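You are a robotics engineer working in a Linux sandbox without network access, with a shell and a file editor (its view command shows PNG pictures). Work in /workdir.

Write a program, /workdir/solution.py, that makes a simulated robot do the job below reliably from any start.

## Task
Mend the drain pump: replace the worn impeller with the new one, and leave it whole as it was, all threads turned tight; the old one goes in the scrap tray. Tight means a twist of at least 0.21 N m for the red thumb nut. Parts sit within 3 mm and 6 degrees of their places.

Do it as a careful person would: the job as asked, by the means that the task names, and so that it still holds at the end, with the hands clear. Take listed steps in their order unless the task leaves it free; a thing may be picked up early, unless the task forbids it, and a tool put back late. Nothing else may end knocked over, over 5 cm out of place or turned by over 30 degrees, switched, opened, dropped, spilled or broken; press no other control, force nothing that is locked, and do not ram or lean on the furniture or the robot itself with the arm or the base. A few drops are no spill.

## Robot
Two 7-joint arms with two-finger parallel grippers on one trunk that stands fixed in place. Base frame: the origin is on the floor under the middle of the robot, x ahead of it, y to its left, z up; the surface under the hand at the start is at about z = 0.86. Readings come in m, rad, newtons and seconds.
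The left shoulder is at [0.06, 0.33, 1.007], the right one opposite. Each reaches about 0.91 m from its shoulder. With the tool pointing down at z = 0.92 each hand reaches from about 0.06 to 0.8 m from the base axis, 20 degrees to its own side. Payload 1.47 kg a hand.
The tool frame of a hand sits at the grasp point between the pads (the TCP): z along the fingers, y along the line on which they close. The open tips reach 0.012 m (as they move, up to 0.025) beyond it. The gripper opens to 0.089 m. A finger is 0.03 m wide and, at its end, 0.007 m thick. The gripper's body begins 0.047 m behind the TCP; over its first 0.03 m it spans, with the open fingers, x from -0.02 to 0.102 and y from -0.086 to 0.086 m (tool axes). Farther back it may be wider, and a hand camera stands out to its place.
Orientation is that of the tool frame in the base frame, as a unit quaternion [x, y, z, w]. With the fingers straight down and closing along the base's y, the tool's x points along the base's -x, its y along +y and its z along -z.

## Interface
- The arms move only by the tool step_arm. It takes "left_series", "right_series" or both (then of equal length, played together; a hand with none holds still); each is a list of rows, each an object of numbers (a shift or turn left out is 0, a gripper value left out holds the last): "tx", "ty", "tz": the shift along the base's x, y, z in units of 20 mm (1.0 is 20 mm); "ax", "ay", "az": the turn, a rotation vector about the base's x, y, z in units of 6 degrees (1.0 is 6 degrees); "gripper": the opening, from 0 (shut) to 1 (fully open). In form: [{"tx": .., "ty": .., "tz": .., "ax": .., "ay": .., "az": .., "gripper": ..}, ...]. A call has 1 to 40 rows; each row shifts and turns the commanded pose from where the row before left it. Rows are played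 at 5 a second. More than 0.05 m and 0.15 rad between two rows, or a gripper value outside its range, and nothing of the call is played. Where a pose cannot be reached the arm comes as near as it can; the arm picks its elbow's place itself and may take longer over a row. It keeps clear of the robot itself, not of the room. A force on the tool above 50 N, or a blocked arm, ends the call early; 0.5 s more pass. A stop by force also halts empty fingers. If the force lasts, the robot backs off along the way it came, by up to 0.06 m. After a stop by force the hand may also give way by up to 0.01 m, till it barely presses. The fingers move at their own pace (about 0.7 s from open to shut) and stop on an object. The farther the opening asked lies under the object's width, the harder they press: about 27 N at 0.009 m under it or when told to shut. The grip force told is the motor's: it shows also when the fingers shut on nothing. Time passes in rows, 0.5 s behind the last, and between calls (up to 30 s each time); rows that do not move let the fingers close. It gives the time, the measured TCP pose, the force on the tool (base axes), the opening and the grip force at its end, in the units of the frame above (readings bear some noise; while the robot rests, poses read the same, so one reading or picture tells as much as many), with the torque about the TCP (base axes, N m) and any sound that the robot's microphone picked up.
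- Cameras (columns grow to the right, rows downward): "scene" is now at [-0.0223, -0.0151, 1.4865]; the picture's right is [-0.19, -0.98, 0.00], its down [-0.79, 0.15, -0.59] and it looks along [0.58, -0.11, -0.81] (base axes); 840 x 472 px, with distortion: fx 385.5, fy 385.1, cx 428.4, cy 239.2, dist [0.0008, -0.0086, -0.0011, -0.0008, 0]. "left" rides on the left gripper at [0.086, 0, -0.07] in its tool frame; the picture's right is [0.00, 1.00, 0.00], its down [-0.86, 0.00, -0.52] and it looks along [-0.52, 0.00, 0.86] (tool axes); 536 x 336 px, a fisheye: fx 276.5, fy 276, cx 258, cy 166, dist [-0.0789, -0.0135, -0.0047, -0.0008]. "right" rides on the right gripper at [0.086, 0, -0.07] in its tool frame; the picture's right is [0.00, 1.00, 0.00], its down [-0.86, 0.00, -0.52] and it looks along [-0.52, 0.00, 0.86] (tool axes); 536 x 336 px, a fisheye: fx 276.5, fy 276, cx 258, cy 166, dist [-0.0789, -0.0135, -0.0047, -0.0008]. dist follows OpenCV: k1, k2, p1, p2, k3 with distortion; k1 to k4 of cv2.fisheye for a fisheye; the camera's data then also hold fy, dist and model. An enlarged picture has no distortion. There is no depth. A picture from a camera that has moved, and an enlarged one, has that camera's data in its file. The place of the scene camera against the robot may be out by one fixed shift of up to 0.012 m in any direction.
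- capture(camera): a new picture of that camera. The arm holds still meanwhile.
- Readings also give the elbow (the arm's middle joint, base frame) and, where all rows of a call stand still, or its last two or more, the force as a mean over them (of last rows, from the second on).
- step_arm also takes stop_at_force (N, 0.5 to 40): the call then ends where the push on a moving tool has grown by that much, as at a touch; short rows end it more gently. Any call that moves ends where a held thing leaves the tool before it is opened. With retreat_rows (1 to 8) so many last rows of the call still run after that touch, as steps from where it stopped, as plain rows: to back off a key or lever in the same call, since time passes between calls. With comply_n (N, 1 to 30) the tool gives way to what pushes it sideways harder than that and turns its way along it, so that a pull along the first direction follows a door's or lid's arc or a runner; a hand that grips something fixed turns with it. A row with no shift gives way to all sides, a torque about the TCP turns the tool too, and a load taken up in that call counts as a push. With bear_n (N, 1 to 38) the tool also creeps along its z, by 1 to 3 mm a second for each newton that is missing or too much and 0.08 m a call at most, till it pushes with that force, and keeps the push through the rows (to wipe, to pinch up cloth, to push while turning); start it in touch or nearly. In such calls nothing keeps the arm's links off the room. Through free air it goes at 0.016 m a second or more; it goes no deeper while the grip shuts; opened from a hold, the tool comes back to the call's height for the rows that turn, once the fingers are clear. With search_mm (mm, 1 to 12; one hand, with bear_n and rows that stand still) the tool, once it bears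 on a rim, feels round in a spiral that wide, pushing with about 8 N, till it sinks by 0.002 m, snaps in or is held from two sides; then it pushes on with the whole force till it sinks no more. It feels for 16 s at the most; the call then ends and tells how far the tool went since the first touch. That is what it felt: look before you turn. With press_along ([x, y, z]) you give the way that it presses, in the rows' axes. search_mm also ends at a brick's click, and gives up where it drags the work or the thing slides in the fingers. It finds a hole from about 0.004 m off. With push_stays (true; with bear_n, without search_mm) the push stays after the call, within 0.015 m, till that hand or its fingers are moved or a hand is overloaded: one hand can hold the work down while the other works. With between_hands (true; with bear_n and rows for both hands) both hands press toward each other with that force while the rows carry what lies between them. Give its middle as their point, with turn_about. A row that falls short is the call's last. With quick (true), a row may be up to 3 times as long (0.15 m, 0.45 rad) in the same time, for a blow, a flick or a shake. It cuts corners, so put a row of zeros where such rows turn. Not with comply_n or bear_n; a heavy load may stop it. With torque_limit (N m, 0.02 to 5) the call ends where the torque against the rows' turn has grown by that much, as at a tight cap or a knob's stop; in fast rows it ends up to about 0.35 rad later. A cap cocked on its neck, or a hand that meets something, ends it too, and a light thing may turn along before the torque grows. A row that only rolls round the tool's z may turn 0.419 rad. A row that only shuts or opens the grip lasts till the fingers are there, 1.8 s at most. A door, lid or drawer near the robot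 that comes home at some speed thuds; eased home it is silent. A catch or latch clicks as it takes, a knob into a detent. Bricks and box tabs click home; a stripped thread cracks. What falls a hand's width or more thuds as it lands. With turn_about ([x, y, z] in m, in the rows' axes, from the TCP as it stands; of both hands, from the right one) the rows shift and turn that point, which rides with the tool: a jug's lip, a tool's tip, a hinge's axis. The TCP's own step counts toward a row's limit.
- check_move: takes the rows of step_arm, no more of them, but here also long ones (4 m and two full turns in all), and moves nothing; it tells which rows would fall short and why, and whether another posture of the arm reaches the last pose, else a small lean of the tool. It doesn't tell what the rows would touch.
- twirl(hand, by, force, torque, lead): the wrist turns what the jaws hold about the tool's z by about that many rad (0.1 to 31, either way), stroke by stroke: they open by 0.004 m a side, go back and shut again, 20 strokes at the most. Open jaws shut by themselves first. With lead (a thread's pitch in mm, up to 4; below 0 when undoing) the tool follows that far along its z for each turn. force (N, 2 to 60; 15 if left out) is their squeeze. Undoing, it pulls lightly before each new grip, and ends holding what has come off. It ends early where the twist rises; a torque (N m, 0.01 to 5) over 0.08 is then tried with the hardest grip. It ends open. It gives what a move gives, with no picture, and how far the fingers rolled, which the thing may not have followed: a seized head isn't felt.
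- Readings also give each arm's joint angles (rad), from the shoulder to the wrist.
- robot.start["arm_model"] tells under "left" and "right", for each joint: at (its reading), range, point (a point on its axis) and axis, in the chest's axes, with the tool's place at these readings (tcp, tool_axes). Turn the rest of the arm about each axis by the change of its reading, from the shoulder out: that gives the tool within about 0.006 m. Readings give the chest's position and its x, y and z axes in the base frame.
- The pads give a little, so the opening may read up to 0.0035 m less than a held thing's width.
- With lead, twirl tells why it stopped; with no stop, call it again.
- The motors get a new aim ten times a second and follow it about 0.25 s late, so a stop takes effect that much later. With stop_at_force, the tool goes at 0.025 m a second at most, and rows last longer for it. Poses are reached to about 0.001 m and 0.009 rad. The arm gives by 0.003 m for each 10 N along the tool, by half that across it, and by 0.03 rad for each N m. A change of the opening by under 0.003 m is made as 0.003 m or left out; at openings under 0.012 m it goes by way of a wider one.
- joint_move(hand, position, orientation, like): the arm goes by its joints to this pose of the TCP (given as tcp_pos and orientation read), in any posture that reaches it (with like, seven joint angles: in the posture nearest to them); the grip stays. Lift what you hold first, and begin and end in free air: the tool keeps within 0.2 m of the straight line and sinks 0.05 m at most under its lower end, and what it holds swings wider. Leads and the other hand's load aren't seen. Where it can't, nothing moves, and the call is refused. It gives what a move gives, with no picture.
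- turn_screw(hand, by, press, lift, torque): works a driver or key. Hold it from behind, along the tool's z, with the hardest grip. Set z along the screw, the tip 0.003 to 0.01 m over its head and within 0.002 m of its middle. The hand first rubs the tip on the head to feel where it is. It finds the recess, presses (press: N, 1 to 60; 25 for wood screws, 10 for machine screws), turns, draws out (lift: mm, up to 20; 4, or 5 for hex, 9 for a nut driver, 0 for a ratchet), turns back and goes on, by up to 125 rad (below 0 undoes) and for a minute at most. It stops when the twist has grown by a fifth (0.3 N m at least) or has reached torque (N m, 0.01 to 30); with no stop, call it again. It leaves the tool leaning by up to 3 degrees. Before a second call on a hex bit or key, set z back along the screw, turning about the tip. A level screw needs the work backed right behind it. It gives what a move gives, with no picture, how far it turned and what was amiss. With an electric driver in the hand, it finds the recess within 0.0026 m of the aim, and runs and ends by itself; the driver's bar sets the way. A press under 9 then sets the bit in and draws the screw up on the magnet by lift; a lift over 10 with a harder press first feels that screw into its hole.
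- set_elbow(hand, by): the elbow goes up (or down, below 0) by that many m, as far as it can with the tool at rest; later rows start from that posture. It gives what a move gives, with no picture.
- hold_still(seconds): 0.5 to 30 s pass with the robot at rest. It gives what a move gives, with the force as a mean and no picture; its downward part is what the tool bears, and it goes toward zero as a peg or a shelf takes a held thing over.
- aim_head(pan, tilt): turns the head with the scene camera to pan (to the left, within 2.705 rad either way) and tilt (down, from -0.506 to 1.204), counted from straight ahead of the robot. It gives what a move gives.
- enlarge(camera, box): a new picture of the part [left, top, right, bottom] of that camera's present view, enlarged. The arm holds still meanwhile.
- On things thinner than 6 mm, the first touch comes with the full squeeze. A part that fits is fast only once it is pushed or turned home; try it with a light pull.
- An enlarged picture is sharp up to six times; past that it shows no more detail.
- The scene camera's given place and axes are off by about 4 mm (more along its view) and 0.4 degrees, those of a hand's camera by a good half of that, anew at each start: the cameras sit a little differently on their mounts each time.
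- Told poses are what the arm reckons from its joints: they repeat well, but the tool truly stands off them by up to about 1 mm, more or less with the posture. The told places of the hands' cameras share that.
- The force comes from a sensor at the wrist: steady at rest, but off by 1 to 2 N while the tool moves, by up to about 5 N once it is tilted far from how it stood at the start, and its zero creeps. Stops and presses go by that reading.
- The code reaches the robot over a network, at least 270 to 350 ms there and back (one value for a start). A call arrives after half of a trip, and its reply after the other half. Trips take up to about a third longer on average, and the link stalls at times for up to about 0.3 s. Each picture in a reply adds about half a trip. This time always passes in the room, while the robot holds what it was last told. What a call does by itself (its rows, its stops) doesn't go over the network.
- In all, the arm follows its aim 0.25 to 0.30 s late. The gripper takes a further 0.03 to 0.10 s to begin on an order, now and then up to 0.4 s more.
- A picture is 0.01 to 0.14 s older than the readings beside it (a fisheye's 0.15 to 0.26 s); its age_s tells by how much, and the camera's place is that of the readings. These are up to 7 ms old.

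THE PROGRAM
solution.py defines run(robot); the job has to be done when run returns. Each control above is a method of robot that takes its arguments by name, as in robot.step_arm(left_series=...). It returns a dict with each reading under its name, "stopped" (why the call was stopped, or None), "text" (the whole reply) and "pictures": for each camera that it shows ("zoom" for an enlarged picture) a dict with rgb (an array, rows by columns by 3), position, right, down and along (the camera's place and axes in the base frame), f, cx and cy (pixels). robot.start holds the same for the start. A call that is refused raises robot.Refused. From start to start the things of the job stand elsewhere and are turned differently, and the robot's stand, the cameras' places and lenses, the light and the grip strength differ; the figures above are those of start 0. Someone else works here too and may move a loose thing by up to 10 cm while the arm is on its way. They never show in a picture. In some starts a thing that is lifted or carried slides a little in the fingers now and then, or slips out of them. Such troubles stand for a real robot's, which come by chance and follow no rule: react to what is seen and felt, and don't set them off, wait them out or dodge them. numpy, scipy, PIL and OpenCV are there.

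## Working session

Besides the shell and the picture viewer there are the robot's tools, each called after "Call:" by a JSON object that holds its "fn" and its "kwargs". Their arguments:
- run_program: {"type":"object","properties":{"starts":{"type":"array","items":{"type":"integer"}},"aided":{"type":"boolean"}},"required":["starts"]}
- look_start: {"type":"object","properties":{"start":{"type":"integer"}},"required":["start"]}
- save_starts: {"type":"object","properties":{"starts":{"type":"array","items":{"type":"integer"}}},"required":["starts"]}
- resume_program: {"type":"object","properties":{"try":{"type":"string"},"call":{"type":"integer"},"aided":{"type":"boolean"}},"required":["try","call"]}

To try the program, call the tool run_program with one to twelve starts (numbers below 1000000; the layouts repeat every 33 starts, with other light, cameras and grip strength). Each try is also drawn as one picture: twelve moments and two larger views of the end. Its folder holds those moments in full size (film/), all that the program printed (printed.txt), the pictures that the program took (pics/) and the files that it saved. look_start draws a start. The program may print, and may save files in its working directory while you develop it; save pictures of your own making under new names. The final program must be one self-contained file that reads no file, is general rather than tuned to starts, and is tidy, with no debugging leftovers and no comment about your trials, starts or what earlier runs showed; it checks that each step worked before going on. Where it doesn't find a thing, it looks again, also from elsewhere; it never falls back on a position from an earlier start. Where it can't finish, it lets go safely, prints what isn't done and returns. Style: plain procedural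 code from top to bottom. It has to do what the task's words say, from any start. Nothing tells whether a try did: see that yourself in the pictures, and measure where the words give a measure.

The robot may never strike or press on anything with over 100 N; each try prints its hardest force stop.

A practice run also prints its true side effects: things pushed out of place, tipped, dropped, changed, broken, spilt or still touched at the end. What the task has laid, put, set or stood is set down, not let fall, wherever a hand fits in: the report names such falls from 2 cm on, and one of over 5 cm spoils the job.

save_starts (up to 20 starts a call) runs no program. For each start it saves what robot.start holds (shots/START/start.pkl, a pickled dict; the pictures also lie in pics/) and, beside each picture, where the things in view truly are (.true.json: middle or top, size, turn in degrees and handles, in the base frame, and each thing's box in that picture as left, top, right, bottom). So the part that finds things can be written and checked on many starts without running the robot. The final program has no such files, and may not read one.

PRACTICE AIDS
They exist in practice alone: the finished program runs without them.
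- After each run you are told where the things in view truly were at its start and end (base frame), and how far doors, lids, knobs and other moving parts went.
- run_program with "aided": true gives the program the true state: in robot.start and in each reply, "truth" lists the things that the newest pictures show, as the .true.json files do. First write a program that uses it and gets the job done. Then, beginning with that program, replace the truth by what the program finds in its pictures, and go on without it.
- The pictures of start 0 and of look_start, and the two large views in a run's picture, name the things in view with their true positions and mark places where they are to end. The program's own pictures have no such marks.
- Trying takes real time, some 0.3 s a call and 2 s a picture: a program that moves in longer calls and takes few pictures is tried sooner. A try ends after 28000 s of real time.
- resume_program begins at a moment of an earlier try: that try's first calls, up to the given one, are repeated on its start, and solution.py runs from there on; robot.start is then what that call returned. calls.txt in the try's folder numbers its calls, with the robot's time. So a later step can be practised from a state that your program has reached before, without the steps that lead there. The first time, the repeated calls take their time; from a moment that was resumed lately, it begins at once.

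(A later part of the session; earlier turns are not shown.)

```bash
cd /workdir && ls -la . dev && cat dev/p1_geo.py dev/p2_models.py
```

```text
.:
total 40
drwxr-xr-x  8 agent agent 4096 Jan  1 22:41 .
drwxr-xr-x 22 root  root  4096 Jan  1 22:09 ..
drwxr-xr-x  2 agent agent 4096 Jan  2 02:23 dev
drwxr-xr-x  2 agent agent 4096 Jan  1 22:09 pics
drwxr-xr-x 24 agent agent 4096 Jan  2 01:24 runs
drwxr-xr-x 35 agent agent 4096 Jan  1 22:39 shots
-rw-r--r--  1 agent agent 5650 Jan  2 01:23 solution.py
drwxr-xr-x  3 agent agent 4096 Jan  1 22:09 start0
drwxr-xr-x  2 agent agent 4096 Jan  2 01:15 tmp

dev:
total 112
drwxr-xr-x 2 agent agent 4096 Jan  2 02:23 .
drwxr-xr-x 8 agent agent 4096 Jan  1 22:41 ..
-rw-r--r-- 1 agent agent 5579 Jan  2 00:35 base.py
-rw-r--r-- 1 agent agent 2534 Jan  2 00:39 cal0.py
-rw-r--r-- 1 agent agent 3511 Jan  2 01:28 dims.py
-rw-r--r-- 1 agent agent  786 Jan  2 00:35 e1.py
-rw-r--r-- 1 agent agent 2852 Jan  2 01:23 e2.py
-rw-r--r-- 1 agent agent  328 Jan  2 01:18 m2.py
-rw-r--r-- 1 agent agent  733 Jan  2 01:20 m3.py
-rw-r--r-- 1 agent agent 1516 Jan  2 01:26 m4.py
-rw-r--r-- 1 agent agent 1049 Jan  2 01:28 m5.py
-rw-r--r-- 1 agent agent 1278 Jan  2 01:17 meas.py
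-rw-r--r-- 1 agent agent 3463 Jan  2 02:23 p1_geo.py
-rw-r--r-- 1 agent agent 6694 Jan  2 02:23 p2_models.py
-rw-r--r-- 1 agent agent 7255 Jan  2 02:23 p3_fit.py
-rw-r--r-- 1 agent agent 4941 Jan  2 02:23 p4_search.py
-rw-r--r-- 1 agent agent 6243 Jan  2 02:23 p5_motion.py
-rw-r--r-- 1 agent agent 5642 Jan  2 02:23 p6_space.py
-rw-r--r-- 1 agent agent 9585 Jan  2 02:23 p7_look.py
-rw-r--r-- 1 agent agent 1558 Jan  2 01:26 vt.py
import math

import cv2
import numpy as np
from scipy import ndimage
from scipy.optimize import least_squares
from scipy.spatial.transform import Rotation

TABLE = 0.86
TALL = TABLE + 0.27      # how high unknown large things are taken to stand
TRAVEL = TABLE + 0.23    # the TCP's height for crossing the worktop
HIGH = TABLE + 0.34      # the TCP's height for passing over tall things
SHOULDER = {'left': np.array([0.06, 0.33, 1.007]), 'right': np.array([0.06, -0.33, 1.007])}
ASIDE = {'left': (0.28, 0.5), 'right': (0.28, -0.52)}
PITCH = 0.001
TIGHT = 0.3              # N m, with a margin over the 0.21 asked for
GOOD_FIT = 0.55          # the share of a shape's edges that a picture has to show
CELL = 0.004
GRID = np.stack(np.meshgrid(np.arange(0.1, 0.9, CELL), np.arange(-0.7, 0.7, CELL), [TABLE], indexing='ij'), -1)[:, :, 0]


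# ---------------------------------------------------------------- geometry

def frame(position, turn=(0, 0, 0)):
    """A 4 x 4 pose from a position and a rotation vector."""
    pose = np.eye(4)
    pose[:3, :3] = Rotation.from_rotvec(turn).as_matrix()
    pose[:3, 3] = position
    return pose


def upright(xy, z, yaw=0.0):
    return frame([xy[0], xy[1], z], [0, 0, yaw])


def apply(pose, points):
    return np.asarray(points, float) @ pose[:3, :3].T + pose[:3, 3]


def wrap(angle, period=2 * math.pi):
    return (angle + period / 2) % period - period / 2


def heading(angle):
    return np.array([math.cos(angle), math.sin(angle)])


def yaw_of(pose):
    return math.atan2(pose[1, 0], pose[0, 0])


def tilt_of(pose):
    return math.acos(min(1.0, abs(pose[2, 2])))


def project(view, points):
    """Pixels of base-frame points in a picture."""
    local = (np.asarray(points, float) - view['pose'][:3, 3]) @ view['pose'][:3, :3]
    x, y, z = local[..., 0], local[..., 1], np.maximum(local[..., 2], 1e-3)
    k = view.get('dist')
    if view.get('model') == 'fisheye':
        r = np.hypot(x, y) + 1e-12
        t = np.arctan2(r, local[..., 2])
        scale = t * (1 + k[0] * t ** 2 + k[1] * t ** 4 + k[2] * t ** 6 + k[3] * t ** 8) / r
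    elif k is not None:
        r2 = np.minimum((x * x + y * y) / (z * z), 2.5)
        scale = (1 + k[0] * r2 + k[1] * r2 ** 2) / z
    else:
        scale = 1 / z
    return np.stack([view['f'] * x * scale + view['cx'],
                     view.get('fy', view['f']) * y * scale + view['cy']], -1)


def sample(image, pixels):
    pixels = np.asarray(pixels, np.float32)
    flat = pixels.reshape(-1, 2)
    spare = -len(flat) % 1024
    grid = np.concatenate([flat, np.zeros((spare, 2), np.float32)]).reshape(-1, 1024, 2)
    values = cv2.remap(image, grid, None, cv2.INTER_LINEAR, borderMode=cv2.BORDER_REPLICATE)
    return values.reshape(-1, *image.shape[2:])[:len(flat)].reshape(*pixels.shape[:-1], *image.shape[2:])


def in_picture(view, pixels, margin=3):
    rows, columns = view['rgb'].shape[:2]
    return ((pixels > margin) & (pixels < [columns - margin, rows - margin])).all(-1)


def make_view(picture):
    """A picture with its camera's pose and a smoothed copy that lifts the shadows."""
    view = dict(picture)
    axes = np.array([picture['right'], picture['down'], picture['along']], float).T
    view['pose'] = frame(picture['position'], Rotation.from_matrix(axes).as_rotvec())
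    view['told'] = view['pose']
    view['soft'] = cv2.GaussianBlur(np.sqrt(picture['rgb'].astype(np.float32) + 12), (0, 0), 0.8)
    view['blockers'] = []
    return view


# ---------------------------------------------------------------- shapes of the parts
# A shape is a list of upright convex prisms. Figures are in mm, from the middle of its foot.

def circle(radius, x=0.0):
    angles = np.linspace(0, 2 * math.pi, max(16, int(3 * radius)), endpoint=False)
    return np.stack([x + radius * np.cos(angles), radius * np.sin(angles)], 1)


def polygon(corners, spacing=3.0):
    corners = np.array(corners, float)
    pieces = []
    for a, b in zip(corners, np.roll(corners, -1, 0)):
        count = max(1, round(np.linalg.norm(b - a) / spacing))
        pieces.append(a + np.outer(np.arange(count) / count, b - a))
    return np.concatenate(pieces)


def mirrored(quarter):
    """The outline that has these corners in each of its four quarters."""
    half = list(quarter) + [(-x, y) for x, y in reversed(quarter)]
    return polygon(half + [(-x, -y) for x, y in half])


def box(x0, x1, y0, y1):
    return np.array([(x1, y0), (x1, y1), (x0, y1), (x0, y0)], float)


def prism(outline, low, top, edges='top foot sides', solid=True):
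    return dict(outline=outline / 1000, low=low / 1000, top=top / 1000, edges=edges, solid=solid)


def rim(outline, z):
    return prism(outline, z, z, 'top', False)


def raised(shape, z, x=0.0):
    return [dict(p, outline=p['outline'] + [x, 0], low=p['low'] + z, top=p['top'] + z) for p in shape]


def vane(angle):
    c, s = heading(angle)
    return polygon(box(9, 25, -D['vane_w'], D['vane_w']), 2.0) @ np.array([[c, s], [-s, c]])


D = dict(fl_x=64, fl_y0=9, fl_x1=32, fl_y1=35, fl_y=40.6, vane_w=1., vane_z=12, nut_r=13.9, nut_h=3.1, nut_z=15, nut_z0=3,
         cov_r=38.5, cov_z0=44, cov_z1=49, cov_hole=3.6, in_r=12.5, in_z=71, in_ro=12.6, in_ri=10.4, in_top=76,
         st_r0=33.5, st_z0=6, st_r=30.7, st_z1=32, st_z2=34, st_k=8, st_kz=44.5, st_kt=6.5, st_top=46,
         im_r=27, im_z=3, im_h=7, im_hz=24.5, im_ht=5.7, im_top=26,
         pl_x=80, pl_y=55, pl_z=5, m_z0=64, m_z1=70, w_ro=38.5, w_ri=34, w_z=78, sh_r=3, sh_t=2, sh_z=85, stud_r=2.9, stud_t=2, stud_z=148, stud=53)

D.update(fl_x=63.6, fl_y0=10.2, fl_x1=32.2, fl_y1=35.2, fl_y=40.9, nut_r=13.95, nut_z=15, nut_z0=5.8, cov_r=38.7, cov_z1=48.7, in_ro=12.97, in_ri=10.26,
         pl_z=6, pl_x=79.8, pl_y=54.9, m_z1=69.8, stud_r=3, vane_z=10)


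def shapes():
    FLANGE = mirrored([(D['fl_x'], D['fl_y0']), (D['fl_x1'], D['fl_y1']), (25, D['fl_y'] - 1.6), (17, D['fl_y'])])
    NUT = [prism(circle(D['nut_r']), D['nut_z0'], D['nut_z'], 'top foot'), rim(circle(D['nut_h']), D['nut_z'])]
    COVER = [prism(circle(D['cov_r']), 0, D['cov_z0'], 'foot'), prism(box(-11, 11, -61, -30), 12, 34, ''),
             prism(FLANGE, D['cov_z0'], D['cov_z1'], 'top'), rim(circle(D['cov_hole'], D['stud']), D['cov_z1']), rim(circle(D['cov_hole'], -D['stud']), D['cov_z1']),
             prism(circle(D['in_r']), D['cov_z1'], D['in_top'], ''), rim(circle(D['in_ro']), D['in_top']), rim(circle(D['in_ri']), D['in_top'])]
    STRAINER = [prism(circle(D['st_r0']), 0, D['st_z0'], 'foot'), prism(circle(D['st_r']), D['st_z0'], D['st_z2'], 'top'),
                prism(circle(D['st_k']), D['st_z2'], D['st_kz'], 'sides'), rim(circle(D['st_kt']), D['st_top'])]
    IMPELLER = [prism(circle(D['im_r']), 0, D['im_z'], 'top foot'), prism(circle(D['im_h']), D['im_z'], D['im_hz'], 'top'), rim(circle(D['im_ht']), D['im_top'])]
    VANES = [rim(vane(k * math.pi / 3), D['vane_z']) for k in range(6)]
    MOTOR = [prism(mirrored([(D['pl_x'], D['pl_y'])]), 0, D['pl_z'], 'top'), prism(box(-22, 22, -24, 48), 5, 45, ''),
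             prism(FLANGE, D['m_z0'], D['m_z1'], 'top'), rim(circle(D['w_ro']), D['w_z']), rim(circle(D['w_ri']), D['w_z']),
             rim(circle(D['sh_t']), D['sh_z']),
             prism(circle(D['stud_r'], D['stud']), 70, D['stud_z'] - 1, 'sides'), rim(circle(D['stud_t'], D['stud']), D['stud_z']),
             prism(circle(D['stud_r'], -D['stud']), 70, D['stud_z'] - 1, 'sides'), rim(circle(D['stud_t'], -D['stud']), D['stud_z'])]
    return dict(nut=NUT, cover=COVER, strainer=STRAINER, impeller=IMPELLER, vanes=VANES, motor=MOTOR)


def fingers(gap):
    """The two fingers in the tool frame, a little oversize."""
    shape = []
    for side in (1, -1):
        for thick, low, top in ((9, -25, 26), (17, -25, 12), (45, -60, -12)):
            near, far = side * (gap * 500 - 0.8), side * (gap * 500 + thick)
            shape.append(prism(box(-16, 16, min(near, far), max(near, far)), low, top, ''))
    return shape


_S = shapes()
NUT, COVER, STRAINER, IMPELLER, VANES, MOTOR = (_S[k] for k in 'nut cover strainer impeller vanes motor'.split())
TRAY = [rim(mirrored([(60, 42), (57.5, 47.5), (52, 50)]), 12)]
STUD = 0.053


def ring(radius, z, x=0.0):
    return [(x + radius * math.cos(a), radius * math.sin(a), z) for a in np.arange(8) * math.pi / 4 + 0.3]


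# period: the turn after which a part looks the same, 0 if it is round. hold: the TCP's height over its foot.
# seat: its foot's place in the pump. entry: the height over the seat at which it is clear of the pump.
NUT_FACTS = dict(shape=NUT, colour='red', probes=ring(8, 15), period=0, radius=0.014, height=0.016,
                 hold=0.029, width=0.028, opening=0.038, entry=0.022)
IMPELLER_FACTS = dict(shape=IMPELLER, probes=ring(20, 4), period=0, radius=0.027, height=0.026,
                      hold=0.04, width=0.014, opening=0.032, entry=0.016, seat=(0, 0, 0.07))
PARTS = {
    'first nut': dict(NUT_FACTS, seat=(-STUD, 0, 0.127)),
    'second nut': dict(NUT_FACTS, seat=(STUD, 0, 0.127)),
    'cover': dict(shape=COVER, colour='grey', probes=ring(30, 49), period=math.pi, radius=0.065, height=0.076,
                  hold=0.08, width=0.026, opening=0.044, entry=0.027, seat=(0, 0, 0.078),
                  mark=('grey', [(x, y, 35) for x in (-4, 4) for y in (-50, -56)])),
    'strainer': dict(shape=STRAINER, colour='yellow', probes=ring(22, 34), period=0, radius=0.034, height=0.046,
                     hold=0.06, width=0.016, opening=0.032, entry=0.027, seat=(0, 0, 0.07)),
    'worn impeller': dict(IMPELLER_FACTS, colour='tan'),
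    'new impeller': dict(IMPELLER_FACTS, colour='grey', shape=IMPELLER + VANES, period=math.pi / 3),
    'tray': dict(shape=TRAY, colour='red', period=math.pi, radius=0.075, height=0.012,
                 probes=[(x, y, 6) for x in (-48, -24, 0, 24, 48) for y in (-38, -12, 12, 38)]),
    'pump': dict(shape=MOTOR, colour='grey', period=math.pi, radius=0.07, height=0.148,
                 probes=[(x, y, 70) for x in (-42, 42) for y in (-20, 0, 20)] + [(x, y, 6) for x in (-65, 65) for y in (-40, 40)],
                 mark=('yellow', [(x, 49, z) for x in (-10, 0, 10) for z in (24, 32)])),
}
NUTS = ('first nut', 'second nut')
```

```bash
cd /workdir && cat dev/p3_fit.py dev/p4_search.py
```

```text
# ---------------------------------------------------------------- fitting shapes to pictures

def hidden(points, eye, shape, pose):
    """Which points the solid prisms of a shape hide from the eye."""
    inverse = np.linalg.inv(pose)
    start = apply(inverse, points)
    ray = apply(inverse, eye) - start
    result = np.zeros(len(start), bool)
    for p in shape:
        if not p['solid']:
            continue
        side = np.roll(p['outline'], -1, 0) - p['outline']
        normals = np.stack([side[:, 1], -side[:, 0]], 1) / np.linalg.norm(side, axis=1)[:, None]
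        limits = np.append((normals * p['outline']).sum(1), [p['top'], -p['low']]) - 1.5e-4
        normals = np.vstack([np.pad(normals, ((0, 0), (0, 1))), [[0, 0, 1], [0, 0, -1]]])
        rate = ray @ normals.T
        reach = (limits - start @ normals.T) / np.where(abs(rate) < 1e-9, 1e-9, rate)
        enter = np.where(rate < -1e-9, reach, 0).max(1)
        leave = np.where(rate > -1e-9, reach, 1).min(1)
        result |= enter < leave
    return result


def visible_edges(view, shape, pose, clip=True):
    """Points on the edges that a view shows, and the edges' directions, in the shape's frame."""
    eye = view['pose'][:3, 3]
    local_eye = apply(np.linalg.inv(pose), eye)
    points, directions = [], []
    for p in shape:
        along = np.roll(p['outline'], -1, 0) - np.roll(p['outline'], 1, 0)
        along = np.pad(along / np.linalg.norm(along, axis=1)[:, None], ((0, 0), (0, 1)))
        sight = local_eye[:2] - p['outline']
        facing = (along[:, 1] * sight[:, 0] - along[:, 0] * sight[:, 1]) / (local_eye[2] - p['low'])
        if 'top' in p['edges']:
            points.append(np.pad(p['outline'], ((0, 0), (0, 1)), constant_values=p['top']))
            directions.append(along)
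        if 'foot' in p['edges']:
            points.append(np.pad(p['outline'], ((0, 0), (0, 1)), constant_values=p['low'])[facing > 0])
            directions.append(along[facing > 0])
        if 'sides' in p['edges']:
            middle = p['outline'].mean(0)
            radius = np.linalg.norm(p['outline'][0] - middle)
            offset = local_eye[:2] - middle
            distance = np.linalg.norm(offset)
            if distance > radius + 0.15 * (local_eye[2] - p['top']):
                heights = np.arange(p['top'] - 0.001, p['low'] + 0.001, -0.002)
                for sign in (1, -1):
                    corner = middle + radius * heading(math.atan2(offset[1], offset[0]) + sign * math.acos(radius / distance))
                    points.append(np.array([[*corner, z] for z in heights]))
                    directions.append(np.tile([0, 0, 1.0], (len(heights), 1)))
    points, directions = np.concatenate(points), np.concatenate(directions)
    placed = apply(pose, points)
    seen = in_picture(view, project(view, placed)) | (not clip)
    for blocker, place in [(shape, pose)] + view['blockers']:
        seen &= ~hidden(placed, eye, blocker, place)
    return points[seen], directions[seen]


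def find_edges(view, shape, pose, width):
    """For each visible edge point, the picture's edge that lies within a width (m) across it."""
    points, directions = visible_edges(view, shape, pose)
    if len(points) < 8:
        return None
    placed = apply(pose, points)
    pixels = project(view, placed)
    along = project(view, apply(pose, points + 1e-4 * directions)) - pixels
    along /= np.linalg.norm(along, axis=1)[:, None] + 1e-12
    across = along[:, ::-1] * [1, -1]
    scale = view['f'] / np.linalg.norm(placed - view['pose'][:3, 3], axis=1).mean()
    reach = max(2.0, width * scale)
    steps = np.arange(-math.ceil(reach + 1), math.ceil(reach + 1) + 0.1, 0.5)
    line = pixels[:, None] + steps[:, None] * across[:, None]
    profile = sum(sample(view['soft'], line + k * along[:, None]) for k in (-2, -1, 0, 1, 2)) / 5
    strength = np.linalg.norm(profile[:, 2:] - profile[:, :-2], axis=2)
    left, middle, right = strength[:, :-2], strength[:, 1:-1], strength[:, 2:]
    steps = steps[2:-2]
    merit = np.where((middle >= left) & (middle > right), np.sqrt(middle), 0) * np.exp(-(steps / reach) ** 2)
    best = (np.arange(len(points)), merit.argmax(1))
    bend = np.maximum(2 * middle[best] - left[best] - right[best], 1e-6)
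    shift = steps[best[1]] + np.clip(0.25 * (right[best] - left[best]) / bend, -0.5, 0.5)
    weight = np.clip((merit[best] > 0) * middle[best] / 0.3 - 0.25, 0, 1)
    return dict(view=view, points=points, across=across, found=pixels + shift[:, None] * across,
                weight=weight, scale=scale)


def misfit(edges, pose, view=None):
    """How far, in mm, the shape's edges lie from those found."""
    pixels = project(view or edges['view'], apply(pose, edges['points']))
    return ((pixels - edges['found']) * edges['across']).sum(1) / edges['scale'] * 1000


def soften(errors, tolerance):
    """Errors rescaled so that large ones count for little."""
    return np.sign(errors) * tolerance * np.sqrt(np.log1p((errors / tolerance) ** 2))


def moved(pose, change):
    return pose @ frame(change[:3], change[3:6])


def fit_pose(view, shape, pose, about, spread, widths=(0.002, 0.001, 0.0006, 0.0006)):
    """The pose near the given one that puts the shape on the picture's edges, and the share of them that fits.

    spread tells how far the pose may be off along and round the axes of the frame about.
    """
    spread = np.array(spread, float)
    rest = np.linalg.inv(about) @ pose
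    change = np.zeros(6)
    for width in widths:
        edges = find_edges(view, shape, moved(about, change) @ rest, width)
        if edges is None:
            return pose, 0.0
        gain = edges['weight'] * math.sqrt(40 / len(edges['weight'])) / 0.2

        def errors(c):
            return np.append(gain * soften(misfit(edges, moved(about, c) @ rest), width * 300), c / spread)

        change = least_squares(errors, change, x_scale=np.minimum(spread, 0.01), max_nfev=12).x
    pose = moved(about, change) @ rest
    close = abs(misfit(edges, pose)) < max(0.45, 900 / edges['scale'])
    return pose, float((close & (edges['weight'] > 0.2)).sum() / max(len(close), 40))


def fit_mount(views, shape, pose):
    """How a hand camera truly sits on its mount, and the thing's pose, from views of it from several sides."""
    spread = np.array([0.004] * 3 + [0.006] * 3 + [0.02, 0.02, 0.0003, 0.002, 0.002, 0.1])
    change = np.zeros(12)
    for width in (0.006, 0.004, 0.002, 0.001, 0.001, 0.0006, 0.0006):
        for view in views:
            view['pose'] = moved(view['told'], change[:6])
        found = [find_edges(view, shape, moved(pose, change[6:]), width) for view in views]
        found = [edges for edges in found if edges]

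        def misses(c):
            return np.concatenate([misfit(e, moved(pose, c[6:]), dict(e['view'], pose=moved(e['view']['told'], c[:6])))
                                   for e in found])

        weight = np.concatenate([e['weight'] for e in found])
        change = least_squares(lambda c: np.append(2 * weight * soften(misses(c), width * 300), c / spread),
                               change, x_scale=0.003, max_nfev=15).x
    return change[:6], moved(pose, change[6:]), float(((abs(misses(change)) < 0.45) & (weight > 0.2)).mean())


# ---------------------------------------------------------------- searching pictures

def colour_mask(view, colour):
    red, green, blue = np.moveaxis(np.log(cv2.blur(view['rgb'], (3, 3)).astype(np.float32) + 6), 2, 0)
    warm, ruddy, yellow = red - blue, red - green, green - blue
    masks = dict(red=(ruddy > 0.5) & (warm > 0.55) & (yellow < 0.45),
                 yellow=(yellow - ruddy > 0.4) & (ruddy < 0.4),
                 blue=warm < -0.45,
                 tan=(warm > 0.3) & (ruddy > 0.05) & (yellow > 0.12),
                 grey=(abs(warm) < 0.38) & (abs(ruddy) < 0.22))
    return masks[colour].astype(np.float32)


def edge_field(view, blur):
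    """At each pixel the direction of the edges nearby, as a vector at twice their normal's angle."""
    gx = cv2.Sobel(view['soft'], cv2.CV_32F, 1, 0) / 8
    gy = cv2.Sobel(view['soft'], cv2.CV_32F, 0, 1) / 8
    xx, yy, xy = (gx * gx).sum(2), (gy * gy).sum(2), (gx * gy).sum(2)
    field = np.stack([xx - yy, 2 * xy], -1) / (xx + yy + 0.05)[..., None]
    return cv2.GaussianBlur(field, (0, 0), blur)


def likely_poses(view, part, poses, shifts, step):
    """Of some poses, each shifted in many ways, the few where colour and edges best suit a part."""
    mask = colour_mask(view, part['colour'])
    field = edge_field(view, max(0.8, 0.5 * step * view['f'] / np.linalg.norm(poses[0][:3, 3] - view['pose'][:3, 3])))
    scored = []
    for pose in poses:
        pixels = project(view, shifts[:, None] + apply(pose, np.array(part['probes']) / 1000))
        tried = shifts[(sample(mask, pixels) * in_picture(view, pixels)).mean(1) > 0.55]
        if not len(tried):
            continue
        points, directions = visible_edges(dict(view, blockers=[]), part['shape'], frame(np.median(tried, 0)) @ pose, False)
        keep = np.linspace(0, len(points) - 1, min(len(points), 160)).astype(int)
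        pixels = project(view, tried[:, None] + apply(pose, points[keep]))
        ahead = project(view, tried[:, None] + apply(pose, points[keep] + 1e-3 * directions[keep]))
        dx, dy = np.moveaxis(ahead - pixels, 2, 0)
        values = sample(field, pixels)
        match = (values[..., 0] * (dy * dy - dx * dx) - values[..., 1] * 2 * dx * dy) / (dx * dx + dy * dy + 1e-9)
        scores = (match * in_picture(view, pixels)).mean(1)
        scored += [(scores[k], frame(tried[k]) @ pose) for k in np.argsort(-scores)[:30]]
    chosen = []
    for _, pose in sorted(scored, key=lambda entry: -entry[0]):
        if len(chosen) < 3 and all(np.linalg.norm(pose[:3, 3] - other[:3, 3]) > 2.5 * step for other in chosen):
            chosen.append(pose)
    return chosen


def search(view, part, guess, radius, swing, step, sag=0.001):
    """The pose of an upright part within a radius and a swing in yaw of a guess, and the share that fits."""
    offsets = np.arange(-radius, radius + step / 2, step)
    shifts = np.stack(np.meshgrid(offsets, offsets, [0.0]), -1).reshape(-1, 3)
    swing = min(swing, part['period'] / 2)
    turns = np.linspace(-swing, swing, 2 * math.ceil(swing * part['radius'] / step / 1.5) + 1)
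    poses = [upright(guess[:2, 3], guess[2, 3], yaw_of(guess) + turn) for turn in turns]
    spread = [0.01, 0.01, sag, 0.002, 0.002, 0.1 if part['period'] else 1e-5]
    widths = (1.5 * step, step, max(0.001, step / 2), 0.0006)
    fits = [fit_pose(view, part['shape'], pose, pose @ frame([0, 0, 0.7 * part['height']]), spread, widths)
            for pose in likely_poses(view, part, poses, shifts, step)]
    return max(fits, key=lambda fit: fit[1], default=(guess, 0.0))


def right_way_round(view, part, pose):
    """Of a pose and its half turn, the one at which the part's one-sided mark has its colour."""
    if 'mark' not in part:
        return pose
    colour, points = part['mark']
    mask = colour_mask(view, colour)

    def evidence(trial):
        placed = apply(trial, np.array(points) / 1000)
        pixels = project(view, placed)
        seen = in_picture(view, pixels)
        for blocker, place in [(part['shape'], trial)] + view['blockers']:
            seen &= ~hidden(placed, view['pose'][:3, 3], blocker, place)
        return (seen * (2 * sample(mask, pixels) - 1)).sum()

    return max(pose, pose @ upright([0, 0], 0, math.pi), key=evidence)


def bare_wood(view, points):
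    """Which points of a grid on the worktop show bare wood."""
    pixels = project(view, points)
    red, green, blue = np.moveaxis(np.log(sample(cv2.blur(view['rgb'], (2, 2)), pixels).astype(np.float32) + 6), 2, 0)
    warm, hue = red - blue, red - green - 0.36 * (red - blue)
    seen = in_picture(view, pixels)
    likely = seen & (warm > 0.25) & (abs(hue) < 0.12) & (green > 3.8)
    if not likely.any():
        return likely
    typical = np.median(warm[likely])
    wood = seen & (warm > typical - 0.3) & (warm < typical + 0.5) & (abs(hue - np.median(hue[likely])) < 0.1)
    return wood & (green > ndimage.median_filter(green, 11) - 0.3)
```

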